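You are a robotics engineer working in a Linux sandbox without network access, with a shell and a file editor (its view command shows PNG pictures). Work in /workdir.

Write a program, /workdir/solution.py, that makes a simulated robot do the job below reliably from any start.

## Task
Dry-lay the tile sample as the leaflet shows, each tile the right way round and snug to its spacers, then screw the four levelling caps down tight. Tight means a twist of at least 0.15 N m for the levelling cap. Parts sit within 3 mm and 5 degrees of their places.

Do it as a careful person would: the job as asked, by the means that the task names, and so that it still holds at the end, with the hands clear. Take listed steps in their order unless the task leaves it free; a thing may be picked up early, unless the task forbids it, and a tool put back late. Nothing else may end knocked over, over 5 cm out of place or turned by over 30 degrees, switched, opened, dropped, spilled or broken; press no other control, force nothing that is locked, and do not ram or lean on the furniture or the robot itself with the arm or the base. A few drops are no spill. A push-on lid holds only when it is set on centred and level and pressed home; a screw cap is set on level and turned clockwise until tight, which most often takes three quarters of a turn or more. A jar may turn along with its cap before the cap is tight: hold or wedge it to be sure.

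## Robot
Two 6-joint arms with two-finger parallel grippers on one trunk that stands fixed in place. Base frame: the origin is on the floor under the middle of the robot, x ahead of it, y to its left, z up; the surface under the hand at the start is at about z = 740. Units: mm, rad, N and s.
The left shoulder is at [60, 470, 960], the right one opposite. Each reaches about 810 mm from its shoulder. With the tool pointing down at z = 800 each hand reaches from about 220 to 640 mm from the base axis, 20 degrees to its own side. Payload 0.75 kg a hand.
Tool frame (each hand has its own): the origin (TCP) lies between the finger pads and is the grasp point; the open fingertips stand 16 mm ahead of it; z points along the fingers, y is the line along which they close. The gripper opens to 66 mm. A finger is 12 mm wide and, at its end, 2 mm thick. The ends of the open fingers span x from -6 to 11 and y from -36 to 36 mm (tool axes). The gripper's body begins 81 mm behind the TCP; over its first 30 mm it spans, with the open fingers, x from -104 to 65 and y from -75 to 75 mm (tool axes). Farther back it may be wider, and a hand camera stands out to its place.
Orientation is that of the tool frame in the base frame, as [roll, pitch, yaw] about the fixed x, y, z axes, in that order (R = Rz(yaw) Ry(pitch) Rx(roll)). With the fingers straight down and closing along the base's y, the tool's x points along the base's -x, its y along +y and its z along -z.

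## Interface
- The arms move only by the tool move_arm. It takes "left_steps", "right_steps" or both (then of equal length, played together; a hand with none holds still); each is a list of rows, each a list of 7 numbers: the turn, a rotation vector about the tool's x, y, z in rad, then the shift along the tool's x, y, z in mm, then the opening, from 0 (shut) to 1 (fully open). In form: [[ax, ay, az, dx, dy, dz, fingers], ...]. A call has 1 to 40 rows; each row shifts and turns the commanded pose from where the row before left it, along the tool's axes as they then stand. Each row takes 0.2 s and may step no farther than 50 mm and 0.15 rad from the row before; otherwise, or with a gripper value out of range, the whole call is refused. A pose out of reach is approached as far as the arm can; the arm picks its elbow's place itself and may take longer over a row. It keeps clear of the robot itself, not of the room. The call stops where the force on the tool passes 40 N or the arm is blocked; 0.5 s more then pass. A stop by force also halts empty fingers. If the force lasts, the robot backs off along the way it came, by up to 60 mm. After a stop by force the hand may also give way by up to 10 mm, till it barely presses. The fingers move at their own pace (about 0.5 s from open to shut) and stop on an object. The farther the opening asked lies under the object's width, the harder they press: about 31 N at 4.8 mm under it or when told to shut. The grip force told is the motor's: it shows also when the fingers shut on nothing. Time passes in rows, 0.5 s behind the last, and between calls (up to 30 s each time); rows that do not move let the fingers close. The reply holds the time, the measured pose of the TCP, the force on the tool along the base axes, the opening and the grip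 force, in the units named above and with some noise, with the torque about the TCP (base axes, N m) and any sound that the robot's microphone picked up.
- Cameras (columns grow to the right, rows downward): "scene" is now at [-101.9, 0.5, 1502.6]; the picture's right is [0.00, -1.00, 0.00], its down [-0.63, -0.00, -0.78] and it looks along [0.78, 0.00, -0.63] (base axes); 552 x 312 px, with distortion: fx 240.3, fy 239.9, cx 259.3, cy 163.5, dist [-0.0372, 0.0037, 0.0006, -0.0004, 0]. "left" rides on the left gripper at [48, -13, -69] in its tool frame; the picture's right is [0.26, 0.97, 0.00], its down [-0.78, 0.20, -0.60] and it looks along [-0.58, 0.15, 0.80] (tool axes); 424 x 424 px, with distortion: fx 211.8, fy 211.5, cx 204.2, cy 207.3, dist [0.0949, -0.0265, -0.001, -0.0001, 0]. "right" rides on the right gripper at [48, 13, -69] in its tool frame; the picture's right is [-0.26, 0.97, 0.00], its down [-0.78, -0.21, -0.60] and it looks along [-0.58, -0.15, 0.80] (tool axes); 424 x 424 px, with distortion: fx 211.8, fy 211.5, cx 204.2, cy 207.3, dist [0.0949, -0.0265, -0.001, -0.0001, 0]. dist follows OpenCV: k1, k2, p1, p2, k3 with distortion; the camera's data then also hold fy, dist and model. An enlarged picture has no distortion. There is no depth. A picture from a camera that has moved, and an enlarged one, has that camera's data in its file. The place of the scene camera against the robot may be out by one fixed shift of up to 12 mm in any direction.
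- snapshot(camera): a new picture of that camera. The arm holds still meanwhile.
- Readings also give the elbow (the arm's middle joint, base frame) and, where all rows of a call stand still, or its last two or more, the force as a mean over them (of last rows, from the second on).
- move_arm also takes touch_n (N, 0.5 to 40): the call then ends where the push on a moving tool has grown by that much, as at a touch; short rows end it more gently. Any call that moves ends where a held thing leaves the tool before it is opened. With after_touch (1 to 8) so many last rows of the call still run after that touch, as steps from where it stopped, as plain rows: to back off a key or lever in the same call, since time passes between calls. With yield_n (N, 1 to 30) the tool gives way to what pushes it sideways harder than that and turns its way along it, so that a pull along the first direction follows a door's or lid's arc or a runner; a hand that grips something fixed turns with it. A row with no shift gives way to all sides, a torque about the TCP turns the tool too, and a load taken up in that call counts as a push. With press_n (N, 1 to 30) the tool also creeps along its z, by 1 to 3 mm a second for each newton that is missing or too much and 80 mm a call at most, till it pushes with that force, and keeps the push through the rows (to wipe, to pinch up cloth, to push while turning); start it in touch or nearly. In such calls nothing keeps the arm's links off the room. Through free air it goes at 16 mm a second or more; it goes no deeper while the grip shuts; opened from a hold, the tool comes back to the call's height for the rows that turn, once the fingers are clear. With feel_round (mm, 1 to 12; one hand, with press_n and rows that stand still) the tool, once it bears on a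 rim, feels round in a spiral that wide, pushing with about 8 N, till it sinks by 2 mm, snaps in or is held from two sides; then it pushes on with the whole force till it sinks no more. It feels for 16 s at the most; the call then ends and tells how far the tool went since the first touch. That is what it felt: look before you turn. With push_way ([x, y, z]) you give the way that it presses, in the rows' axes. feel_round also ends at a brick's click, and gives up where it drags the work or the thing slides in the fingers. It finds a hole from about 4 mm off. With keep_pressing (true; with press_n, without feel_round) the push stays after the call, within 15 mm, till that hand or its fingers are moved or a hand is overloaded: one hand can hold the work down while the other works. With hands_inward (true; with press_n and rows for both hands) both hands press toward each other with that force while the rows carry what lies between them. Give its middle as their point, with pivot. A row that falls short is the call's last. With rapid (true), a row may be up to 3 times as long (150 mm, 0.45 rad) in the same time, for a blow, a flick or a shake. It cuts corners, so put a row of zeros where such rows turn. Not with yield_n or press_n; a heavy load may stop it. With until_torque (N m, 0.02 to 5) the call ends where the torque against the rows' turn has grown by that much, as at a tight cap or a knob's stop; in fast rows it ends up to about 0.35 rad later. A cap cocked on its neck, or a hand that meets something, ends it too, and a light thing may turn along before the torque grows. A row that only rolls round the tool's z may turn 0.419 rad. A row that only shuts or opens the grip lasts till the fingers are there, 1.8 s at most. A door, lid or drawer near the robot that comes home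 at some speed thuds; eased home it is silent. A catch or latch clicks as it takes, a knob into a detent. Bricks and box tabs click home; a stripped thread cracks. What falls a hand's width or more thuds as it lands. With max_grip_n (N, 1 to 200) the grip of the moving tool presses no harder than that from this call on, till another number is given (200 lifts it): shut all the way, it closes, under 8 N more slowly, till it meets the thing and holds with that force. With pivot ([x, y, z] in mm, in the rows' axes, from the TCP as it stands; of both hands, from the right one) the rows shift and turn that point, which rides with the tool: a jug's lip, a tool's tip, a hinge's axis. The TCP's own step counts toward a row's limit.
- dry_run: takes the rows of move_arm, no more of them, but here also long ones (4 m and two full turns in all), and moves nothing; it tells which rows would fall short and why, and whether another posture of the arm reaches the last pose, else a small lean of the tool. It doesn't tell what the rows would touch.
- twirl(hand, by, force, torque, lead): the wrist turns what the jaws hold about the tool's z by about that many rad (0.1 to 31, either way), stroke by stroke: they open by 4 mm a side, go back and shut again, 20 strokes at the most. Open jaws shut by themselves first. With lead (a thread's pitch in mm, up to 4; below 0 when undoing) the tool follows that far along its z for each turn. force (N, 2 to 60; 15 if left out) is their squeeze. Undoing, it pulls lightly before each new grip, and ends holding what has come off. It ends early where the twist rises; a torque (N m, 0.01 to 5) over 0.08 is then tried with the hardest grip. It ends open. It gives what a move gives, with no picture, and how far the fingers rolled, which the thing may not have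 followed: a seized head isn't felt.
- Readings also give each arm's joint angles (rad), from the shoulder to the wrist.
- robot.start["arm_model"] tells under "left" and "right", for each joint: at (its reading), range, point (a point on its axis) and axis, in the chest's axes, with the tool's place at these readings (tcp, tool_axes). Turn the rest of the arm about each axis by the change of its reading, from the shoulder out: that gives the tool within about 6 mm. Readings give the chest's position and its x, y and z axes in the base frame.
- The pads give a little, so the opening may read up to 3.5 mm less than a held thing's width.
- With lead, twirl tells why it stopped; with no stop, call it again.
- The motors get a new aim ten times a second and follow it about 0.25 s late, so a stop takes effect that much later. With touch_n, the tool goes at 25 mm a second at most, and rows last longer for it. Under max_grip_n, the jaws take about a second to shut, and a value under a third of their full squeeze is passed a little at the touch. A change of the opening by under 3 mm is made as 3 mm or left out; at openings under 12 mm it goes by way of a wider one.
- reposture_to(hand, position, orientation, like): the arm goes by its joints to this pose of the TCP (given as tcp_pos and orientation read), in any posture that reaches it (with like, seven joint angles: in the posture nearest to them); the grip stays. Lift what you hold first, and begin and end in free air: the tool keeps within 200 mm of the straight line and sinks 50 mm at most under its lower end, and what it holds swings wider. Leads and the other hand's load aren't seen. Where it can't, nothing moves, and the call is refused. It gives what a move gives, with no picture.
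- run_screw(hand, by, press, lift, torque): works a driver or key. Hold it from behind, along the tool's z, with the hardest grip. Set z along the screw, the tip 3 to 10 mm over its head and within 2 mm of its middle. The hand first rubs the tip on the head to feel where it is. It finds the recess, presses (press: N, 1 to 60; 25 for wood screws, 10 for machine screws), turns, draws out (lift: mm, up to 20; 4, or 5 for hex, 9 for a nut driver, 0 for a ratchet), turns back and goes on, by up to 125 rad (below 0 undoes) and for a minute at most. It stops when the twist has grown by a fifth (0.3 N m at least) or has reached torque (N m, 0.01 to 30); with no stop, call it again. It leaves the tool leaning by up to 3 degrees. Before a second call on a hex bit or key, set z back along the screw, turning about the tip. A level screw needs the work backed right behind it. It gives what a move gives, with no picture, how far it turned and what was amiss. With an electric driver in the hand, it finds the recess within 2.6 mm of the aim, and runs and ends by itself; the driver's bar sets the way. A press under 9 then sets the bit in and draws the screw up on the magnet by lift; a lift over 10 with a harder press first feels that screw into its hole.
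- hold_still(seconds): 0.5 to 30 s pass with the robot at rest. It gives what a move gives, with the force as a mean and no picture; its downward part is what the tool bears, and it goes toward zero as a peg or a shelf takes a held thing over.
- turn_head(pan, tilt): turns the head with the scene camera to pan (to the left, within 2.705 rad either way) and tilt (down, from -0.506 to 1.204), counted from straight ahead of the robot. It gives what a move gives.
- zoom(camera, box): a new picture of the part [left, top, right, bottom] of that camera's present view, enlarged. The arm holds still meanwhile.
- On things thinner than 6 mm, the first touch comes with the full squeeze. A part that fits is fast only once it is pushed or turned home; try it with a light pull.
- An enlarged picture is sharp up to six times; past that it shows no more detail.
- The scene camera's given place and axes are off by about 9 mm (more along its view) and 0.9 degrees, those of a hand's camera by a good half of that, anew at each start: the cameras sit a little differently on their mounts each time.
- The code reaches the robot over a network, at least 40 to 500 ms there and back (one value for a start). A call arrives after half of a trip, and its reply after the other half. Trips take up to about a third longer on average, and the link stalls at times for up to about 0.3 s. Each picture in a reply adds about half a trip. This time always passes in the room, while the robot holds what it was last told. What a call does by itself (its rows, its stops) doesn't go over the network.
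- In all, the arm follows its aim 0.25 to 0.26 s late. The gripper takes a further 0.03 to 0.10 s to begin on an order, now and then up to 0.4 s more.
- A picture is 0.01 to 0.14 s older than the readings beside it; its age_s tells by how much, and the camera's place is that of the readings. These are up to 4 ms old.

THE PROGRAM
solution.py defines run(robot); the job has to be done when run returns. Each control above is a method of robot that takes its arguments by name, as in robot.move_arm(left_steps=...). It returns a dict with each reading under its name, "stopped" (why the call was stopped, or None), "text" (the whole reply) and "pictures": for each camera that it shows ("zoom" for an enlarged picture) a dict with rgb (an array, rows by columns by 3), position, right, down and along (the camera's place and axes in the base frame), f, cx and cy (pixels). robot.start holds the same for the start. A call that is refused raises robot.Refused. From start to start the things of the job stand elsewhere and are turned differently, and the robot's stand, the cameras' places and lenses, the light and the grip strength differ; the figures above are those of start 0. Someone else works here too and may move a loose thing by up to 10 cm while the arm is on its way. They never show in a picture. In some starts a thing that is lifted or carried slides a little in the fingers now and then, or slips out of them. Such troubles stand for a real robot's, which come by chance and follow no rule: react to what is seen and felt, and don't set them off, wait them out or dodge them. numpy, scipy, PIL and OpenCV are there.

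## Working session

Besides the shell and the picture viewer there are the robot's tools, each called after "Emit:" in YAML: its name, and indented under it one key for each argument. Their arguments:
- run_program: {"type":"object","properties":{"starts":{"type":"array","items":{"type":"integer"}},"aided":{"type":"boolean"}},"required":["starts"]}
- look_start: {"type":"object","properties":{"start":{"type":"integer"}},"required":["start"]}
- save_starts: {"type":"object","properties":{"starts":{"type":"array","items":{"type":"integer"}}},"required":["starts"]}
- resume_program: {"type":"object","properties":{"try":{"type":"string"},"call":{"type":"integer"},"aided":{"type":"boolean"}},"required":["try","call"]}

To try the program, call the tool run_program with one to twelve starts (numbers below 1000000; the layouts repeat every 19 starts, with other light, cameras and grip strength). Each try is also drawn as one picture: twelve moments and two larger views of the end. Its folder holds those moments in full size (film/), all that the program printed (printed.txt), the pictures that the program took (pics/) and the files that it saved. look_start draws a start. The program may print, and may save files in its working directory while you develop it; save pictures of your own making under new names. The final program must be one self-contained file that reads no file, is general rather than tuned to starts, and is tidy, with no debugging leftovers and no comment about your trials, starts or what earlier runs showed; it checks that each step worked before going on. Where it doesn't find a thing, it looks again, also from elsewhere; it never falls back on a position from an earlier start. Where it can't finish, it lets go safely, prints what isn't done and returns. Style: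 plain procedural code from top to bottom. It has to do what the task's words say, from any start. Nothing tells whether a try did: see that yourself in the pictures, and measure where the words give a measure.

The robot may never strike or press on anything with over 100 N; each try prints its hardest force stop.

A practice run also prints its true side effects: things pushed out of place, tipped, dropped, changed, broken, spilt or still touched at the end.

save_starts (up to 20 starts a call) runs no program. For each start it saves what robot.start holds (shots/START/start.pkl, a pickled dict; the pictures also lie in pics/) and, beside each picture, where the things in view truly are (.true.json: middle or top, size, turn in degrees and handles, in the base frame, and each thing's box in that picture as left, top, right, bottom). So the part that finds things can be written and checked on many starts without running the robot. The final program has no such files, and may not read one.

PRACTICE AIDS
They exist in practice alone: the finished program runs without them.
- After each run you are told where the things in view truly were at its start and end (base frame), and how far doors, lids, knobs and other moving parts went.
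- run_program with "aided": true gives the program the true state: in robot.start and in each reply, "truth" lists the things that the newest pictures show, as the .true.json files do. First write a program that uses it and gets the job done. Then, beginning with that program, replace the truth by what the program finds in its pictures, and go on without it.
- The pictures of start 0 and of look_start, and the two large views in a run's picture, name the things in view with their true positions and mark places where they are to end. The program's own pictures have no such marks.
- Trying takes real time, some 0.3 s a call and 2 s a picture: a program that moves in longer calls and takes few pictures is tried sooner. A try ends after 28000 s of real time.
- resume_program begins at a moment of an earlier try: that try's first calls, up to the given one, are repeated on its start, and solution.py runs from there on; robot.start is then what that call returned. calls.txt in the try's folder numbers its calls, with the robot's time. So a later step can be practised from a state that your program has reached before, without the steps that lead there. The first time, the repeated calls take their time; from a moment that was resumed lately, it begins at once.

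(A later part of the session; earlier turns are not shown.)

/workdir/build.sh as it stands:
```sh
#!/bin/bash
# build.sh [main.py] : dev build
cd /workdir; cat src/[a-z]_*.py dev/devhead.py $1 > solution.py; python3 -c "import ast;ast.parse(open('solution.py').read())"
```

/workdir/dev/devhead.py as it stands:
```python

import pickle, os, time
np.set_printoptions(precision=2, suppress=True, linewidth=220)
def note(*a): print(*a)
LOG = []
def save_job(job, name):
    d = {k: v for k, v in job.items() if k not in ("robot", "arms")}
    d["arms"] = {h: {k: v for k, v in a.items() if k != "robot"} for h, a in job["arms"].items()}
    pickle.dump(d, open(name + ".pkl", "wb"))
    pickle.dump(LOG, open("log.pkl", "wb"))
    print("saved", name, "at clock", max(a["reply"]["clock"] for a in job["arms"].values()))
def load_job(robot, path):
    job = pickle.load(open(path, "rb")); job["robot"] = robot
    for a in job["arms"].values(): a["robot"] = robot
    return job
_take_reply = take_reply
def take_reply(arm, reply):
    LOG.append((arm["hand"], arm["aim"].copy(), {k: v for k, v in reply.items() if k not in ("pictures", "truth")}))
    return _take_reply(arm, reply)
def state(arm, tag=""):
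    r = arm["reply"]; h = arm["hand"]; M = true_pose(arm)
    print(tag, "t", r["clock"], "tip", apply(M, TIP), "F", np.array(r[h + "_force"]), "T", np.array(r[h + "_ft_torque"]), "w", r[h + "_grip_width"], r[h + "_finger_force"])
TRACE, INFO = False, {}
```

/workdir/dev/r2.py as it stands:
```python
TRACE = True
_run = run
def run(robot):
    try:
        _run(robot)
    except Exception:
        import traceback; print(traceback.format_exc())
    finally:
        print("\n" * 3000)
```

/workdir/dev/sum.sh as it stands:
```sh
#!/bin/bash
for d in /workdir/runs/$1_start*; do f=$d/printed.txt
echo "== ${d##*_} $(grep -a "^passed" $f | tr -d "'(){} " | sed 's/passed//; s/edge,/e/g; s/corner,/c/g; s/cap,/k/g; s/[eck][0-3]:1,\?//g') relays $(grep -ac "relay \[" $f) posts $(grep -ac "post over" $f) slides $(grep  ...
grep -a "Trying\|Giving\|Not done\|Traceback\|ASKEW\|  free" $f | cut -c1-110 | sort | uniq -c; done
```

Emit:
resume_program:
  try: "047_start104"
  call: 201

```text
start 104: the program ran to its end; ended at 577 s after 61 calls; force stops 0; side effects: none; picture: runs/049_start104/film.png
truly, at the start (base frame, mm): edge tile middle [410.0, 189.0, 748.0], turned 92.0 degrees; corner tile middle [447.0, 407.0, 748.0], turned -49.0 degrees; edge tile middle [409.0, -328.0, 748.0], turned -88.0 degrees; corner tile middle [435.0, -213.0, 748.0], turned -48.0 degrees; edge tile middle [552.0, 288.0, 748.0], turned -5.0 degrees; corner tile middle [375.0, 97.0, 748.0], turned 79.0 degrees; edge tile middle [565.0, -231.0, 748.0], turned 34.0 degrees; corner tile middle [515.0, -333.0, 748.0], turned 74.0 degrees; levelling cap middle [619.0, 373.0, 754.0], turned 86.0 degrees; levelling cap middle [645.0, 238.0, 754.0], turned -95.0 degrees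; levelling cap middle [647.0, -137.0, 754.0], turned 30.0 degrees; levelling cap middle [683.0, -308.0, 754.0], turned -123.0 degrees
truly, at the end (base frame, mm): edge tile middle [540.0, 81.0, 760.0], turned 0.0 degrees; corner tile middle [447.0, 407.0, 748.0], turned -49.0 degrees; edge tile middle [479.0, 20.0, 760.0], turned 90.0 degrees; corner tile middle [435.0, -213.0, 748.0], turned -48.0 degrees; edge tile middle [601.0, 20.0, 760.0], turned -90.0 degrees; corner tile middle [375.0, 97.0, 748.0], turned 79.0 degrees; edge tile middle [540.0, -41.0, 760.0], turned -180.0 degrees; corner tile middle [515.0, -333.0, 748.0], turned 74.0 degrees; levelling cap middle [619.0, 373.0, 754.0], turned 86.0 degrees; levelling cap middle [645.0, 238.0, 754.0], turned -95.0 degrees; levelling cap middle [647.0, -137.0, 754.0], turned 30.0 degrees; levelling cap middle [683.0, -308.0, 754.0], turned -123.0 degrees; leaflet middle [854.0, 64.0, 873.0], turned -86.0 degrees
```

```bash
cd /workdir && for d in $(ls -d runs/04[89]*); do echo $d; grep -a "^WORK\|^press\|^  slide\|^survey\|Trying\|flick\|Error" $d/printed.txt | cut -c1-135 | head -16; done
```

```text
runs/048_start103
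survey EEEEKKKKCCCC min share 1.00 e0(0.2 -0.0 0.3) e1(8.1 -2.2 -3.2)
WORK ('edge', 1) 2
press plan left ((30, -6, 50, 0, 0), 0) cost 3.0
  slide edge 1 [ 7.93 -2.24 -3.04] slip [-0.62 -0.7   0.25] rim 9 room 9 t 354 [3.43 0.   0.91]
     flick 5.5 at -51 went 1.0 0.4 turn 3.3 lag 1.8 fr 6.5 rock 65
  slide edge 1 [ 7.98 -2.15 -2.98] slip [ 0.82 -0.45 -3.15] rim 9 room 12 t 355 [9.98 0.65 0.89]
     flick 3.4 at -171 went 8.8 -0.1 turn 2.1 lag 3.0 fr 6.5 rock 93
  slide edge 1 [11.86  2.88 -1.5 ] slip [-0.74 -2.17 -2.93] rim 9 room 13 t 357 [ 9.25 -1.77 -2.5 ]
     flick 5.3 at 15 went 3.0 -0.6 turn -1.2 lag 3.0 fr 6.5 rock 132
  slide edge 1 [11.11  1.44 -1.59] slip [-0.05 -1.5  -1.41] rim 9 room 13 t 358 [ 9.29 -1.82 -2.5 ]
     flick 3.7 at 15 went 4.0 -0.1 turn -1.1 lag 2.9 fr 6.6 rock 176
  slide edge 1 [ 9.75 -0.92 -1.94] slip [ 0.69 -0.58  0.07] rim 9 room 5 t 360 [-2.5   0.    0.58]
     flick 12.3 at -50 went 8.3 3.2 turn 3.0 lag 2.9 fr 7.1 rock 168
  slide edge 1 [ 8.01 -1.58 -1.69] slip [ 8.12  1.36 -2.64] rim 2 room 1 t 362 [ 1.08 -0.54 -0.24]
survey EEEEKKKKCCCC min share 1.00 e0(0.2 -0.0 0.4) e1(7.7 -1.6 -1.7)
WORK ('edge', 1) 3
runs/049_start104
survey EEEEKKKKCCCC min share 0.99 e0(-0.1 0.0 -0.1) e1(-0.4 -0.6 -0.1) e3(2.2 1.3 1.9)
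WORK ('edge', 3) 2
press plan right ((35, 6, 50, 0, 0), 0) cost 4.3
  slide edge 3 [1.92 1.7  1.86] slip [ 1.27 -0.82 -0.27] rim 10 room 4 t 467 [-2.5   0.   -0.56]
     flick 5.5 at 51 went 3.6 -1.6 turn -2.9 lag 0.8 fr 6.7 rock 17
  slide edge 3 [1.89 1.57 1.66] slip [ 5.02 -2.07  2.72] rim 5 room 6 t 469 [ 3.89 -0.47 -0.5 ]
     flick 3.0 at -177 went 3.3 -0.1 turn -1.8 lag 0.9 fr 6.7 rock 10
  slide edge 3 [3.58 0.12 0.07] slip [ 4.49 -1.62  3.03] rim 5 room 2 t 471 [-0.42  0.04  0.01]
     flick 5.5 at 50 went 4.6 -1.0 turn -0.1 lag 0.8 fr 6.8 rock 27
  slide edge 3 [-0.52  0.65 -0.24] slip [ 4.98 -1.62  3.15] rim 5 room -0 t 473 snug
survey EEEEKKKKCCCC min share 0.99 e0(-0.1 0.0 -0.1) e1(-0.4 -0.6 -0.1) e3(-0.3 0.5 -0.1)
WORK ('edge', 2) 1
press plan left ((30, 6, 50, 0, 0), 0) cost 4.5
  slide edge 2 [10.58  7.69 -2.49] slip [-0.46 -0.87  0.09] rim 9 room 12 t 565 [ 9.08 -2.29 -2.5 ]
     flick 10.1 at 131 went 11.3 -0.1 turn -0.0 lag 1.1 fr 6.4 rock 11
  slide edge 2 [ 9.13 -2.19 -2.52] slip [-0.18 -0.25  0.08] rim 9 room 9 t 567 [4.63 0.   0.75]
```

```bash
cd /workdir && grep -a "^WORK\|^press\|^  slide\|^survey\|Trying\|flick\|Error" runs/048_start103/printed.txt | cut -c1-135 | tail -n +16; grep -a "^survey" runs/047_start103/printed.txt | tail -1 | cut -c1-250; for s in runs/047_start*; do grep -a "^  slide edge" $s/printed.txt | tr -d '[]' | awk '{if(k==$3 && px-$4<1 && px-$4>-1 && $4<9.2 && $4>1.2 && h) n++; k=$3; px=$4; h=($(NF-2)<$4-3)} END{printf "%d ",n}'; done
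```

```text
WORK ('edge', 1) 3
press plan left ((30, -6, 50, 0, 0), 0) cost 3.5
  slide edge 1 [ 7.54 -1.61 -1.65] slip [-0.52 -0.11  0.47] rim 9 room 6 t 392 [-2.5   0.    0.49]
     flick 10.0 at -51 went 8.4 1.9 turn 2.6 lag 0.6 fr 6.7 rock 37
  slide edge 1 [ 1.98 -1.6  -2.15] slip [ 2.55  1.1  -2.58] rim 8 room 10 t 394 [7.   0.   0.64]
     flick 5.3 at 152 went 6.9 0.4 turn 3.2 lag 1.3 fr 6.7 rock 69
  slide edge 1 [ 6.76 -0.55 -0.33] slip [ 0.44 -0.15 -3.78] rim 10 room 4 t 395 [-2.5  0.   0.1]
     flick 9.3 at -49 went 7.9 1.1 turn 0.5 lag 1.3 fr 6.9 rock 158
  slide edge 1 [ 0.01 -0.97 -0.75] slip [ 2.25 -0.53 -4.34] rim 8 room 3 t 397 [-2.5   0.    0.22]
     flick 3.0 at -51 went 3.2 1.4 turn 1.2 lag 0.8 fr 7.1 rock 179
  slide edge 1 [-0.02 -0.9  -0.73] slip [ 5.3   0.7  -4.88] rim 5 room 1 t 399 [-2.5   0.    0.22]
survey EEEEKKKKCCCC min share 0.99 e0(0.2 -0.1 0.3) e1(0.2 -1.0 -1.0) e2(0.4 0.9 1.6) e3(-0.1 0.7 0.1) c0(0.8 -0.7 -0.6) c1(0.3 -0.9 -0.9) c2(-0.2 -0.4 -0.3) c3(-0.4 1.0 0.5)
2 3 1 21 6 8 0 5 5 0 0 1 
```

```bash
cd /workdir && ./build.sh dev/r2.py
```

```text
(no output)
```

Emit:
run_program:
  starts: [112,113,114,115,116,117,118,134,135,136,137,146]

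```text
start 112: the program ran to its end; ended at 1898 s after 1088 calls; force stops 0; side effects: none; picture: runs/050_start112/film.png
truly, at the start (base frame, mm): edge tile middle [414.0, 321.0, 748.0], turned 156.0 degrees; corner tile middle [382.0, 418.0, 748.0], turned -68.0 degrees; edge tile middle [477.0, -410.0, 748.0], turned 79.0 degrees; corner tile middle [392.0, -175.0, 748.0], turned 113.0 degrees; edge tile middle [559.0, 373.0, 748.0], turned -47.0 degrees; corner tile middle [563.0, 264.0, 748.0], turned -101.0 degrees; edge tile middle [576.0, -184.0, 748.0], turned -77.0 degrees; corner tile middle [554.0, -315.0, 748.0], turned -79.0 degrees; levelling cap middle [675.0, 368.0, 754.0], turned 174.0 degrees; levelling cap middle [656.0, 194.0, 754.0], turned 26.0 degrees; levelling cap middle [637.0, -273.0, 754.0], turned -169.0 degrees; levelling cap middle [725.0, -349.0, 754.0], turned 72.0 degrees
truly, at the end (base frame, mm): edge tile middle [540.0, 81.0, 760.0], turned 0.0 degrees; corner tile middle [479.0, 80.0, 760.0], turned 90.0 degrees; edge tile middle [479.0, 20.0, 760.0], turned 90.0 degrees; corner tile middle [601.0, -41.0, 760.0], turned -89.0 degrees; edge tile middle [601.0, 19.0, 760.0], turned -90.0 degrees; corner tile middle [601.0, 81.0, 760.0], turned 0.0 degrees; edge tile middle [541.0, -41.0, 760.0], turned -179.0 degrees; corner tile middle [479.0, -41.0, 760.0], turned -180.0 degrees; levelling cap middle [510.0, 50.0, 782.0], turned 103.0 degrees; levelling cap middle [570.0, 50.0, 782.0], turned -4.0 degrees; levelling cap middle [570.0, -10.0, 782.0], turned -118.0 degrees; levelling cap middle [510.0, -10.0, 782.0], turned 87.0 degrees

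start 113: the program ran to its end; ended at 1974 s after 1148 calls; force stops 0; side effects: none; picture: runs/050_start113/film.png
truly, at the start (base frame, mm): edge tile middle [405.0, 190.0, 748.0], turned 75.0 degrees; corner tile middle [448.0, 431.0, 748.0], turned 145.0 degrees; edge tile middle [473.0, -349.0, 748.0], turned 92.0 degrees; corner tile middle [435.0, -143.0, 748.0], turned 5.0 degrees; edge tile middle [524.0, 310.0, 748.0], turned -86.0 degrees; corner tile middle [510.0, 194.0, 748.0], turned -56.0 degrees; edge tile middle [554.0, -144.0, 748.0], turned -86.0 degrees; corner tile middle [564.0, -315.0, 748.0], turned 142.0 degrees; levelling cap middle [615.0, 319.0, 754.0], turned -76.0 degrees; levelling cap middle [647.0, 226.0, 754.0], turned -40.0 degrees; levelling cap middle [673.0, -259.0, 754.0], turned -41.0 degrees; levelling cap middle [755.0, -294.0, 754.0], turned 97.0 degrees
truly, at the end (base frame, mm): edge tile middle [540.0, 81.0, 760.0], turned 0.0 degrees; corner tile middle [601.0, 80.0, 760.0], turned -1.0 degrees; edge tile middle [479.0, 19.0, 760.0], turned 90.0 degrees; corner tile middle [601.0, -41.0, 760.0], turned -90.0 degrees; edge tile middle [601.0, 20.0, 760.0], turned -90.0 degrees; corner tile middle [479.0, 80.0, 760.0], turned 90.0 degrees; edge tile middle [541.0, -41.0, 760.0], turned -179.0 degrees; corner tile middle [479.0, -41.0, 760.0], turned -180.0 degrees; levelling cap middle [571.0, 50.0, 782.0], turned -73.0 degrees; levelling cap middle [510.0, 50.0, 782.0], turned -64.0 degrees; levelling cap middle [570.0, -11.0, 782.0], turned 10.0 degrees; levelling cap middle [510.0, -11.0, 782.0], turned 123.0 degrees

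start 114: the program ran to its end; ended at 1626 s after 985 calls; force stops 0; side effects: none; picture: runs/050_start114/film.png
truly, at the start (base frame, mm): edge tile middle [435.0, 218.0, 748.0], turned 168.0 degrees; corner tile middle [401.0, 310.0, 748.0], turned 108.0 degrees; edge tile middle [408.0, -304.0, 748.0], turned 94.0 degrees; corner tile middle [421.0, -198.0, 748.0], turned 124.0 degrees; edge tile middle [672.0, 394.0, 748.0], turned -53.0 degrees; corner tile middle [533.0, 260.0, 748.0], turned -163.0 degrees; edge tile middle [546.0, -146.0, 748.0], turned 166.0 degrees; corner tile middle [488.0, -306.0, 748.0], turned 93.0 degrees; levelling cap middle [700.0, 286.0, 754.0], turned -130.0 degrees; levelling cap middle [625.0, 209.0, 754.0], turned 114.0 degrees; levelling cap middle [558.0, -285.0, 754.0], turned 114.0 degrees; levelling cap middle [657.0, -233.0, 754.0], turned -34.0 degrees
truly, at the end (base frame, mm): edge tile middle [601.0, 20.0, 760.0], turned -90.0 degrees; corner tile middle [601.0, 81.0, 760.0], turned -1.0 degrees; edge tile middle [479.0, 19.0, 760.0], turned 90.0 degrees; corner tile middle [479.0, -41.0, 760.0], turned 180.0 degrees; edge tile middle [541.0, 81.0, 760.0], turned 0.0 degrees; corner tile middle [479.0, 80.0, 760.0], turned 90.0 degrees; edge tile middle [540.0, -42.0, 760.0], turned -179.0 degrees; corner tile middle [601.0, -41.0, 760.0], turned -90.0 degrees; levelling cap middle [510.0, -11.0, 782.0], turned -165.0 degrees; levelling cap middle [571.0, 50.0, 782.0], turned 97.0 degrees; levelling cap middle [510.0, 50.0, 782.0], turned 51.0 degrees; levelling cap middle [570.0, -11.0, 782.0], turned 16.0 degrees

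start 115: the program ran to its end; ended at 1589 s after 975 calls; force stops 0; side effects: none; picture: runs/050_start115/film.png
truly, at the start (base frame, mm): edge tile middle [418.0, 113.0, 748.0], turned 77.0 degrees; corner tile middle [394.0, 248.0, 748.0], turned 30.0 degrees; edge tile middle [423.0, -423.0, 748.0], turned 10.0 degrees; corner tile middle [372.0, -300.0, 748.0], turned -89.0 degrees; edge tile middle [518.0, 334.0, 748.0], turned -134.0 degrees; corner tile middle [531.0, 179.0, 748.0], turned -162.0 degrees; edge tile middle [485.0, -297.0, 748.0], turned -148.0 degrees; corner tile middle [529.0, -396.0, 748.0], turned 127.0 degrees; levelling cap middle [756.0, 247.0, 754.0], turned 89.0 degrees; levelling cap middle [601.0, 71.0, 754.0], turned 59.0 degrees; levelling cap middle [618.0, -231.0, 754.0], turned -63.0 degrees; levelling cap middle [641.0, -340.0, 754.0], turned -88.0 degrees
truly, at the end (base frame, mm): edge tile middle [479.0, -80.0, 760.0], turned 90.0 degrees; corner tile middle [601.0, -20.0, 760.0], turned -1.0 degrees; edge tile middle [540.0, -141.0, 760.0], turned -180.0 degrees; corner tile middle [479.0, -141.0, 760.0], turned -180.0 degrees; edge tile middle [540.0, -20.0, 760.0], turned 0.0 degrees; corner tile middle [479.0, -20.0, 760.0], turned 90.0 degrees; edge tile middle [601.0, -80.0, 760.0], turned -90.0 degrees; corner tile middle [601.0, -141.0, 760.0], turned -89.0 degrees; levelling cap middle [509.0, -111.0, 782.0], turned -59.0 degrees; levelling cap middle [509.0, -50.0, 782.0], turned 74.0 degrees; levelling cap middle [570.0, -111.0, 782.0], turned -98.0 degrees; levelling cap middle [570.0, -50.0, 782.0], turned -32.0 degrees

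start 116: the program ran to its end; ended at 1720 s after 989 calls; force stops 0; side effects: none; picture: runs/050_start116/film.png
truly, at the start (base frame, mm): edge tile middle [441.0, 226.0, 748.0], turned -69.0 degrees; corner tile middle [430.0, 331.0, 748.0], turned 89.0 degrees; edge tile middle [391.0, -320.0, 748.0], turned -108.0 degrees; corner tile middle [422.0, -177.0, 748.0], turned -104.0 degrees; edge tile middle [539.0, 443.0, 748.0], turned 155.0 degrees; corner tile middle [557.0, 234.0, 748.0], turned -24.0 degrees; edge tile middle [567.0, -175.0, 748.0], turned -180.0 degrees; corner tile middle [525.0, -345.0, 748.0], turned -53.0 degrees; levelling cap middle [548.0, 351.0, 754.0], turned -60.0 degrees; levelling cap middle [647.0, 209.0, 754.0], turned 35.0 degrees; levelling cap middle [702.0, -241.0, 754.0], turned -179.0 degrees; levelling cap middle [663.0, -306.0, 754.0], turned -39.0 degrees
truly, at the end (base frame, mm): edge tile middle [540.0, 81.0, 760.0], turned 0.0 degrees; corner tile middle [479.0, 80.0, 760.0], turned 91.0 degrees; edge tile middle [479.0, 20.0, 760.0], turned 90.0 degrees; corner tile middle [601.0, -41.0, 760.0], turned -90.0 degrees; edge tile middle [601.0, 20.0, 760.0], turned -90.0 degrees; corner tile middle [601.0, 80.0, 760.0], turned 0.0 degrees; edge tile middle [540.0, -41.0, 760.0], turned -180.0 degrees; corner tile middle [479.0, -41.0, 760.0], turned -180.0 degrees; levelling cap middle [510.0, 50.0, 782.0], turned -93.0 degrees; levelling cap middle [571.0, 50.0, 782.0], turned 33.0 degrees; levelling cap middle [510.0, -11.0, 782.0], turned -159.0 degrees; levelling cap middle [570.0, -11.0, 782.0], turned 19.0 degrees

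start 117: the program ran to its end; ended at 1805 s after 1183 calls; force stops 0; side effects: none; picture: runs/050_start117/film.png
truly, at the start (base frame, mm): edge tile middle [434.0, 231.0, 748.0], turned -165.0 degrees; corner tile middle [446.0, 325.0, 748.0], turned -62.0 degrees; edge tile middle [472.0, -257.0, 748.0], turned 176.0 degrees; corner tile middle [398.0, -139.0, 748.0], turned -132.0 degrees; edge tile middle [600.0, 364.0, 748.0], turned 153.0 degrees; corner tile middle [541.0, 241.0, 748.0], turned -35.0 degrees; edge tile middle [581.0, -196.0, 748.0], turned 142.0 degrees; corner tile middle [599.0, -388.0, 748.0], turned -107.0 degrees; levelling cap middle [711.0, 337.0, 754.0], turned 175.0 degrees; levelling cap middle [643.0, 198.0, 754.0], turned -157.0 degrees; levelling cap middle [690.0, -134.0, 754.0], turned -105.0 degrees; levelling cap middle [677.0, -255.0, 754.0], turned 145.0 degrees
truly, at the end (base frame, mm): edge tile middle [601.0, 20.0, 760.0], turned -90.0 degrees; corner tile middle [479.0, 81.0, 760.0], turned 90.0 degrees; edge tile middle [479.0, 20.0, 760.0], turned 90.0 degrees; corner tile middle [479.0, -41.0, 760.0], turned 180.0 degrees; edge tile middle [540.0, 80.0, 760.0], turned 0.0 degrees; corner tile middle [601.0, 80.0, 760.0], turned 0.0 degrees; edge tile middle [540.0, -41.0, 760.0], turned -180.0 degrees; corner tile middle [601.0, -42.0, 760.0], turned -90.0 degrees; levelling cap middle [510.0, 50.0, 782.0], turned 103.0 degrees; levelling cap middle [571.0, 50.0, 782.0], turned -162.0 degrees; levelling cap middle [510.0, -11.0, 782.0], turned -85.0 degrees; levelling cap middle [570.0, -11.0, 782.0], turned -166.0 degrees

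start 118: the program ran to its end; ended at 1561 s after 959 calls; force stops 0; side effects: none; picture: runs/050_start118/film.png
truly, at the start (base frame, mm): edge tile middle [371.0, 174.0, 748.0], turned 126.0 degrees; corner tile middle [415.0, 321.0, 748.0], turned -85.0 degrees; edge tile middle [492.0, -377.0, 748.0], turned -41.0 degrees; corner tile middle [376.0, -140.0, 748.0], turned -84.0 degrees; edge tile middle [505.0, 405.0, 748.0], turned 77.0 degrees; corner tile middle [540.0, 250.0, 748.0], turned 178.0 degrees; edge tile middle [469.0, -182.0, 748.0], turned 51.0 degrees; corner tile middle [590.0, -253.0, 748.0], turned -11.0 degrees; levelling cap middle [580.0, 371.0, 754.0], turned -169.0 degrees; levelling cap middle [689.0, 202.0, 754.0], turned 85.0 degrees; levelling cap middle [693.0, -228.0, 754.0], turned -96.0 degrees; levelling cap middle [682.0, -350.0, 754.0], turned 141.0 degrees
truly, at the end (base frame, mm): edge tile middle [601.0, 20.0, 760.0], turned -90.0 degrees; corner tile middle [601.0, 81.0, 760.0], turned 0.0 degrees; edge tile middle [479.0, 20.0, 760.0], turned 90.0 degrees; corner tile middle [479.0, -41.0, 760.0], turned 180.0 degrees; edge tile middle [540.0, 81.0, 760.0], turned -1.0 degrees; corner tile middle [479.0, 81.0, 760.0], turned 90.0 degrees; edge tile middle [540.0, -41.0, 760.0], turned -180.0 degrees; corner tile middle [601.0, -41.0, 760.0], turned -90.0 degrees; levelling cap middle [570.0, 50.0, 782.0], turned -153.0 degrees; levelling cap middle [510.0, 50.0, 782.0], turned 53.0 degrees; levelling cap middle [510.0, -10.0, 782.0], turned -68.0 degrees; levelling cap middle [570.0, -10.0, 782.0], turned -158.0 degrees

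start 134: the program ran to its end; ended at 1720 s after 972 calls; force stops 0; side effects: none; picture: runs/050_start134/film.png
truly, at the start (base frame, mm): edge tile middle [418.0, 113.0, 748.0], turned 77.0 degrees; corner tile middle [394.0, 248.0, 748.0], turned 30.0 degrees; edge tile middle [423.0, -423.0, 748.0], turned 10.0 degrees; corner tile middle [372.0, -300.0, 748.0], turned -89.0 degrees; edge tile middle [518.0, 334.0, 748.0], turned -134.0 degrees; corner tile middle [531.0, 179.0, 748.0], turned -162.0 degrees; edge tile middle [485.0, -297.0, 748.0], turned -148.0 degrees; corner tile middle [529.0, -396.0, 748.0], turned 127.0 degrees; levelling cap middle [756.0, 247.0, 754.0], turned 89.0 degrees; levelling cap middle [601.0, 71.0, 754.0], turned 59.0 degrees; levelling cap middle [618.0, -231.0, 754.0], turned -63.0 degrees; levelling cap middle [641.0, -340.0, 754.0], turned -88.0 degrees
truly, at the end (base frame, mm): edge tile middle [479.0, -80.0, 760.0], turned 90.0 degrees; corner tile middle [601.0, -20.0, 760.0], turned -1.0 degrees; edge tile middle [540.0, -141.0, 760.0], turned -180.0 degrees; corner tile middle [479.0, -141.0, 760.0], turned 180.0 degrees; edge tile middle [540.0, -19.0, 760.0], turned 0.0 degrees; corner tile middle [479.0, -20.0, 760.0], turned 92.0 degrees; edge tile middle [601.0, -80.0, 760.0], turned -90.0 degrees; corner tile middle [600.0, -141.0, 760.0], turned -90.0 degrees; levelling cap middle [509.0, -111.0, 782.0], turned -67.0 degrees; levelling cap middle [509.0, -50.0, 782.0], turned 73.0 degrees; levelling cap middle [570.0, -111.0, 782.0], turned -105.0 degrees; levelling cap middle [570.0, -50.0, 782.0], turned -96.0 degrees

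start 135: the program ran to its end; ended at 1948 s after 1034 calls; force stops 0; side effects: none; picture: runs/050_start135/film.png
truly, at the start (base frame, mm): edge tile middle [441.0, 226.0, 748.0], turned -69.0 degrees; corner tile middle [430.0, 331.0, 748.0], turned 89.0 degrees; edge tile middle [391.0, -320.0, 748.0], turned -108.0 degrees; corner tile middle [422.0, -177.0, 748.0], turned -104.0 degrees; edge tile middle [539.0, 443.0, 748.0], turned 155.0 degrees; corner tile middle [557.0, 234.0, 748.0], turned -24.0 degrees; edge tile middle [567.0, -175.0, 748.0], turned -180.0 degrees; corner tile middle [525.0, -345.0, 748.0], turned -53.0 degrees; levelling cap middle [548.0, 351.0, 754.0], turned -60.0 degrees; levelling cap middle [647.0, 209.0, 754.0], turned 35.0 degrees; levelling cap middle [702.0, -241.0, 754.0], turned -179.0 degrees; levelling cap middle [663.0, -306.0, 754.0], turned -39.0 degrees
truly, at the end (base frame, mm): edge tile middle [541.0, 81.0, 760.0], turned -1.0 degrees; corner tile middle [479.0, 80.0, 760.0], turned 91.0 degrees; edge tile middle [479.0, 20.0, 760.0], turned 90.0 degrees; corner tile middle [601.0, -42.0, 760.0], turned -90.0 degrees; edge tile middle [601.0, 19.0, 760.0], turned -90.0 degrees; corner tile middle [601.0, 80.0, 760.0], turned -1.0 degrees; edge tile middle [540.0, -41.0, 760.0], turned 180.0 degrees; corner tile middle [479.0, -41.0, 760.0], turned -180.0 degrees; levelling cap middle [571.0, 50.0, 782.0], turned -148.0 degrees; levelling cap middle [510.0, 50.0, 782.0], turned 33.0 degrees; levelling cap middle [509.0, -11.0, 782.0], turned -161.0 degrees; levelling cap middle [570.0, -11.0, 782.0], turned 17.0 degrees

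start 136: the program ran to its end; ended at 2196 s after 1043 calls; force stops 0; side effects: none; picture: runs/050_start136/film.png
truly, at the start (base frame, mm): edge tile middle [434.0, 231.0, 748.0], turned -165.0 degrees; corner tile middle [446.0, 325.0, 748.0], turned -62.0 degrees; edge tile middle [472.0, -257.0, 748.0], turned 176.0 degrees; corner tile middle [398.0, -139.0, 748.0], turned -132.0 degrees; edge tile middle [600.0, 364.0, 748.0], turned 153.0 degrees; corner tile middle [541.0, 241.0, 748.0], turned -35.0 degrees; edge tile middle [581.0, -196.0, 748.0], turned 142.0 degrees; corner tile middle [599.0, -388.0, 748.0], turned -107.0 degrees; levelling cap middle [711.0, 337.0, 754.0], turned 175.0 degrees; levelling cap middle [643.0, 198.0, 754.0], turned -157.0 degrees; levelling cap middle [690.0, -134.0, 754.0], turned -105.0 degrees; levelling cap middle [677.0, -255.0, 754.0], turned 145.0 degrees
truly, at the end (base frame, mm): edge tile middle [601.0, 20.0, 760.0], turned -90.0 degrees; corner tile middle [479.0, 81.0, 760.0], turned 90.0 degrees; edge tile middle [479.0, 21.0, 760.0], turned 89.0 degrees; corner tile middle [479.0, -41.0, 760.0], turned -180.0 degrees; edge tile middle [541.0, 81.0, 760.0], turned -1.0 degrees; corner tile middle [601.0, 80.0, 760.0], turned 0.0 degrees; edge tile middle [540.0, -42.0, 760.0], turned 180.0 degrees; corner tile middle [601.0, -41.0, 760.0], turned -90.0 degrees; levelling cap middle [510.0, 50.0, 782.0], turned 106.0 degrees; levelling cap middle [571.0, 50.0, 782.0], turned -157.0 degrees; levelling cap middle [510.0, -11.0, 782.0], turned -72.0 degrees; levelling cap middle [570.0, -11.0, 782.0], turned -163.0 degrees

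start 137: the program ran to its end; ended at 1949 s after 1010 calls; force stops 0; side effects: none; picture: runs/050_start137/film.png
truly, at the start (base frame, mm): edge tile middle [371.0, 174.0, 748.0], turned 126.0 degrees; corner tile middle [416.0, 321.0, 748.0], turned -85.0 degrees; edge tile middle [491.0, -377.0, 748.0], turned -41.0 degrees; corner tile middle [376.0, -140.0, 748.0], turned -84.0 degrees; edge tile middle [506.0, 405.0, 748.0], turned 77.0 degrees; corner tile middle [540.0, 250.0, 748.0], turned 178.0 degrees; edge tile middle [469.0, -182.0, 748.0], turned 51.0 degrees; corner tile middle [590.0, -253.0, 748.0], turned -11.0 degrees; levelling cap middle [580.0, 371.0, 754.0], turned -169.0 degrees; levelling cap middle [689.0, 202.0, 754.0], turned 85.0 degrees; levelling cap middle [693.0, -229.0, 754.0], turned -96.0 degrees; levelling cap middle [682.0, -351.0, 754.0], turned 141.0 degrees
truly, at the end (base frame, mm): edge tile middle [601.0, 20.0, 760.0], turned -90.0 degrees; corner tile middle [601.0, 81.0, 760.0], turned 0.0 degrees; edge tile middle [479.0, 19.0, 760.0], turned 90.0 degrees; corner tile middle [601.0, -41.0, 760.0], turned -90.0 degrees; edge tile middle [540.0, 81.0, 760.0], turned 0.0 degrees; corner tile middle [479.0, 80.0, 760.0], turned 90.0 degrees; edge tile middle [541.0, -41.0, 760.0], turned -180.0 degrees; corner tile middle [479.0, -41.0, 760.0], turned -180.0 degrees; levelling cap middle [571.0, 50.0, 782.0], turned -149.0 degrees; levelling cap middle [510.0, 50.0, 782.0], turned 50.0 degrees; levelling cap middle [510.0, -11.0, 782.0], turned -64.0 degrees; levelling cap middle [570.0, -11.0, 782.0], turned -157.0 degrees

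start 146: the program ran to its end; ended at 2018 s after 1059 calls; force stops 0; side effects: none; picture: runs/050_start146/film.png
truly, at the start (base frame, mm): edge tile middle [398.0, 180.0, 748.0], turned -61.0 degrees; corner tile middle [425.0, 291.0, 748.0], turned 95.0 degrees; edge tile middle [384.0, -305.0, 748.0], turned 157.0 degrees; corner tile middle [399.0, -202.0, 748.0], turned -149.0 degrees; edge tile middle [525.0, 348.0, 748.0], turned 27.0 degrees; corner tile middle [531.0, 257.0, 748.0], turned 3.0 degrees; edge tile middle [493.0, -152.0, 748.0], turned 0.0 degrees; corner tile middle [544.0, -328.0, 748.0], turned -177.0 degrees; levelling cap middle [679.0, 316.0, 754.0], turned 133.0 degrees; levelling cap middle [661.0, 217.0, 754.0], turned -166.0 degrees; levelling cap middle [712.0, -140.0, 754.0], turned -179.0 degrees; levelling cap middle [620.0, -164.0, 754.0], turned 176.0 degrees
truly, at the end (base frame, mm): edge tile middle [540.0, 80.0, 760.0], turned 0.0 degrees; corner tile middle [479.0, 80.0, 760.0], turned 90.0 degrees; edge tile middle [540.0, -41.0, 760.0], turned -180.0 degrees; corner tile middle [479.0, -40.0, 760.0], turned 179.0 degrees; edge tile middle [601.0, 20.0, 760.0], turned -90.0 degrees; corner tile middle [601.0, 80.0, 760.0], turned -1.0 degrees; edge tile middle [479.0, 20.0, 760.0], turned 90.0 degrees; corner tile middle [601.0, -41.0, 760.0], turned -90.0 degrees; levelling cap middle [510.0, 50.0, 782.0], turned 64.0 degrees; levelling cap middle [571.0, 50.0, 782.0], turned 145.0 degrees; levelling cap middle [510.0, -11.0, 782.0], turned 154.0 degrees; levelling cap middle [570.0, -11.0, 782.0], turned -147.0 degrees
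```

```bash
cd /workdir; dev/sum.sh 050
```

```text
== start112 e0:3,e3:2,e2:2, relays 0 posts 5 slides 56 maxtw 0.46 minshare 0.93/0.78 fit 0.42 0.33 
== start113 e0:2,e1:2,c0:5,c1:3,tidying:1, relays 0 posts 4 slides 61 maxtw 0.62 minshare 0.89/0.72 fit 0.41 0.54 
      1   free corner [-0.98  0.81  0.71] 9.64646572086918
      2 Trying anew: the corner did not get down.
      1 Trying anew: the corner is no longer where it was seen.
      1 Trying anew: the fingers missed the corner.
      1 Trying anew: the left arm was stopped: stopped in row 10 (left hand): the held thing left the tool; the comman
      1 survey EEEEKKKKCCCC min share 0.97 ASKEW corner [571. 188. 757.] 10 e0(-0.0 -0.0 -0.1) e1(-0.1 -0.0 -0.3) e2(-
== start114 e0:2, relays 0 posts 5 slides 54 maxtw 0.47 minshare 0.88/0.77 fit 0.5 0.43 
== start115 e0:3,c2:2,k2:2 relays 1 posts 4 slides 61 maxtw 0.49 minshare 0.93/0.66 fit 0.41 0.37 
      1 Trying anew: the tile does not lie as expected.
== start116 e0:2,e1:2, relays 0 posts 4 slides 51 maxtw 0.45 minshare 0.94/0.80 fit 0.58 0.41 
== start117 e0:3,e1:3, relays 0 posts 10 slides 58 maxtw 0.61 minshare 0.00/0.70 fit 0.48 0.66 
      1 Trying anew: the edge is no longer where it was seen.
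== start118 e0:2,e2:2, relays 0 posts 4 slides 49 maxtw 0.45 minshare 0.00/0.70 fit 0.4 0.42 
      1 Trying anew: the edge is no longer where it was seen.
== start134 e0:2,c1:2,c2:2,k2:2 relays 1 posts 4 slides 51 maxtw 0.53 minshare 0.89/0.69 fit 0.46 0.36 
== start135 e0:3,e1:3,e3:2,e2:4, relays 0 posts 4 slides 54 maxtw 0.50 minshare 0.00/0.75 fit 0.63 0.47 
      1 Trying anew: the edge is no longer where it was seen.
== start136 e0:4,e1:2,e2:3, relays 0 posts 5 slides 67 maxtw 0.60 minshare 0.92/0.61 fit 0.46 0.66 
== start137 e0:2,e1:2,c3:2,c2:2, relays 1 posts 5 slides 53 maxtw 0.52 minshare 0.05/0.67 fit 0.5 0.37 
      1 Trying anew: the corner is no longer where it was seen.
== start146 e0:4,e3:2, relays 0 posts 5 slides 60 maxtw 0.53 minshare 0.01/0.66 fit 0.35 0.57 
      1   free edge [ 0.1  -0.01 -0.06] 0.16706577630918515
      1 Trying anew: the tile does not lie as expected.
```

```bash
cd /workdir && echo 113; awk '/^WORK/{on=($0~/corner., [01]|tidy/)} on' runs/050_start113/printed.txt | grep -av "^  slide\|flick\|saved\|head board\|  board\|  settled\|470\.  *945" | cut -c1-125 | head -64; for s in 115 146; do echo $s; grep -a -B9 "not lie as" runs/050_start$s/printed.txt | cut -c1-125; grep -a -A5 "not lie as" runs/050_start$s/printed.txt | grep -a survey | cut -c1-200; done
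```

```text
113
WORK ('corner', 0) 1
plan corner 0 cost 24.7 of 23.6 left arrives [537.21 200.04]
  travel left [529.39 211.24 790.45] miss [ 0.85 -0.4   2.12] rows 18
  measure corner share 1.00 [ 0.07  0.82  0.17  0.44 -0.08  0.25]
  go left [530.06 211.61 763.63] miss [-0.55  0.16 -1.4 ]
  go left [530.06 211.61 745.63] miss [-2.08  0.91 -1.43]
  go left [530.82 210.88 764.21] miss [ 0.96 -0.08  1.13]
stopped left stopped in row 10 (left hand): the held thing left the tool; the commanded pose is now the measured one
Trying anew: the left arm was stopped: stopped in row 10 (left hand): the held thing left the tool; the commanded pose is now
  go left [584.99 169.1  824.09] miss [ -4.75   3.17 -16.01]
survey EEEEKKKKCCCC min share 0.98 e0(-0.0 -0.0 -0.1) e1(-0.1 -0.0 -0.3) e2(-0.5 0.3 -0.1) e3(0.3 0.8 0.5)
WORK ('corner', 0) 2
plan corner 0 cost 24.6 of 23.6 left arrives [562.84 189.82]
  travel left [551.71 197.74 790.45] miss [ 0.28 -1.7   1.4 ] rows 19
  measure corner share 0.90 [-3.06 -3.78  5.45 -1.1  -1.32 -2.86]
  go left [547.44 196.98 768.9 ] miss [-1.17  0.02 -0.42]
  go left [547.44 196.98 750.9 ] miss [-1.37  0.18  0.01]
  go left [548.52 196.51 768.69] miss [ 0.91 -0.69  3.52]
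  travel left [624.79 114.06 774.  ] miss [ 0.12 -0.41  1.77] rows 15
  measure corner share 0.98 [-2.38  0.28  2.03 -6.69 -5.86 -3.95]
Trying anew: the corner did not get down.
  go left [631.04 111.78 777.57] miss [ 0.1   1.85 -2.61]
  travel left [547.44 196.98 764.9 ] miss [-1.52 -0.75  0.75] rows 16
  measure corner share 0.96 [ 1.78  0.33 -3.17  1.16  4.28  2.42]
  go left [550.77 194.21 777.19] miss [ 0.12  1.95 -0.94]
  go left [550.49 192.04 813.04] miss [-1.01  0.76 -1.51]
survey EEEEKKKKCCCC min share 0.98 e0(-0.0 -0.0 -0.1) e1(-0.1 -0.0 -0.3) e2(-0.5 0.3 -0.1) e3(0.3 0.8 0.5)
WORK ('corner', 0) 3
plan corner 0 cost 24.5 of 23.6 left arrives [567.28 187.82]
  travel left [555.84 195.27 790.45] miss [ 0.83 -0.93  1.13] rows 19
  measure corner share 0.89 [-3.14 -3.55  4.96 -1.18 -1.17 -2.91]
  go left [551.66 194.59 768.42] miss [-0.67  0.57 -0.6 ]
  go left [551.66 194.59 750.42] miss [-0.74 -0.07 -0.57]
Trying anew: the fingers missed the corner.
  go left [552.32 194.34 785.7 ] miss [-0.97 -0.15 -2.11]
survey EEEEKKKKCCCC min share 0.98 e0(-0.0 -0.0 -0.1) e1(-0.1 -0.0 -0.3) e2(-0.5 0.3 -0.1) e3(0.3 0.8 0.5)
WORK ('corner', 0) 4
plan corner 0 cost 24.5 of 23.6 left arrives [568.18 187.75]
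  travel left [556.74 195.21 790.45] miss [ 0.03 -0.11  1.09] rows 19
  measure corner share 0.90 [-3.13 -3.38  4.9  -1.2  -1.18 -3.03]
  go left [552.68 194.68 768.35] miss [0.74 0.05 0.44]
  go left [552.68 194.68 750.35] miss [-1.58  0.49 -1.17]
  go left [554.04 195.01 768.67] miss [-1.83 -0.11 -1.58]
  travel left [624.79 114.06 774.  ] miss [ 0.28 -0.07  1.7 ] rows 14
  measure corner share 0.97 [-1.97  0.6   2.22 -7.07 -5.95 -3.91]
Trying anew: the corner did not get down.
  go left [629.06 113.33 776.95] miss [ 0.52  0.54 -1.69]
  travel left [552.68 194.68 764.35] miss [ 0.47 -0.68  0.95] rows 16
  measure corner share 0.96 [ 1.14  0.09 -2.51 -0.97  6.56  1.77]
  go left [555.92 191.88 777.29] miss [-0.78  1.18 -1.82]
  go left [557.36 189.76 814.76] miss [-0.91  0.92 -2.2 ]
survey EEEEKKKKCCCC min share 0.97 e0(-0.0 -0.0 -0.1) e1(-0.1 -0.0 -0.3) e2(-0.5 0.3 -0.1) e3(0.3 0.8 0.5)
WORK ('corner', 0) 5
plan corner 0 cost 26.9 of 23.6 left arrives [471.75 436.22]
  travel left [483.03 428.52 790.45] miss [-2.22  1.55 -0.74] rows 38
  measure corner share 1.00 [-0.98 -0.35 -0.05  0.4  -0.03  0.12]
  go left [484.06 428.28 763.4 ] miss [-0.32  0.48  1.72]
  go left [484.06 428.28 745.4 ] miss [-1.17  1.17  1.06]
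  go left [483.39 429.09 762.79] miss [1.53 0.05 5.16]
  travel left [624.79 114.06 774.  ] miss [ 0.76  1.39 -0.14] rows 31
  measure corner share 0.97 [-1.4   0.41 -0.21  0.51  0.42  0.54]
  not settled [0.17 1.14 1.82] [-0.61  0.33  0.42]
  not settled [-0.29  2.07 -2.89] [0.35 0.35 0.15]
  go left [627.97 114.2  783.73] miss [-1.3   0.68 -0.08]
115
  travel right [ 305.6 -470.   945. ] miss [-0.4  -0.3  -0.66] rows 26
  head board share 0.90 [ 0.06 -0.05 -0.06  0.02 -0.01  0.  ]
survey EEEEKKKKCCCC min share 1.00 e0(5.3 -1.5 -2.2)
saved cycle1 at clock 202.8
WORK ('edge', 0) 2
press plan right ((35, 6, 50, 0, 0), 0) cost 5.4
  travel right [627.71 -81.19 784.87] miss [ 2.85 -0.13  0.97] rows 26
  board [-0.5   0.24  0.18 -0.02 -0.04  0.03]
  measure edge share 0.95 [ 27.26 -15.04   0.23  -0.05   0.19 -10.61]
Trying anew: the tile does not lie as expected.
survey EEEEKKKKCCCC min share 1.00 e0(32.1 -17.4 -12.8)
146
  travel left [305.6 470.  945. ] miss [-0.64  0.34 -2.23] rows 26
  head board share 0.91 [ 0.03 -0.   -0.1   0.    0.01  0.01]
survey EEEEKKKKCCCC min share 1.00 e0(20.1 9.2 -2.1)
saved cycle1 at clock 233.8
WORK ('edge', 0) 2
press plan left ((39, -6, 50, 0, 0), 0) cost 16.2
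  travel left [614.23  40.05 785.15] miss [ 4.59 -1.01  5.6 ] rows 26
  board [-0.31  0.3   0.6  -0.06  0.09 -0.07]
  measure edge share 0.01 [-0.43 -0.14 -0.24 -0.02  0.01  0.19]
Trying anew: the tile does not lie as expected.
survey EEEEKKKKCCCC min share 1.00 e0(31.3 60.8 -2.0)
```

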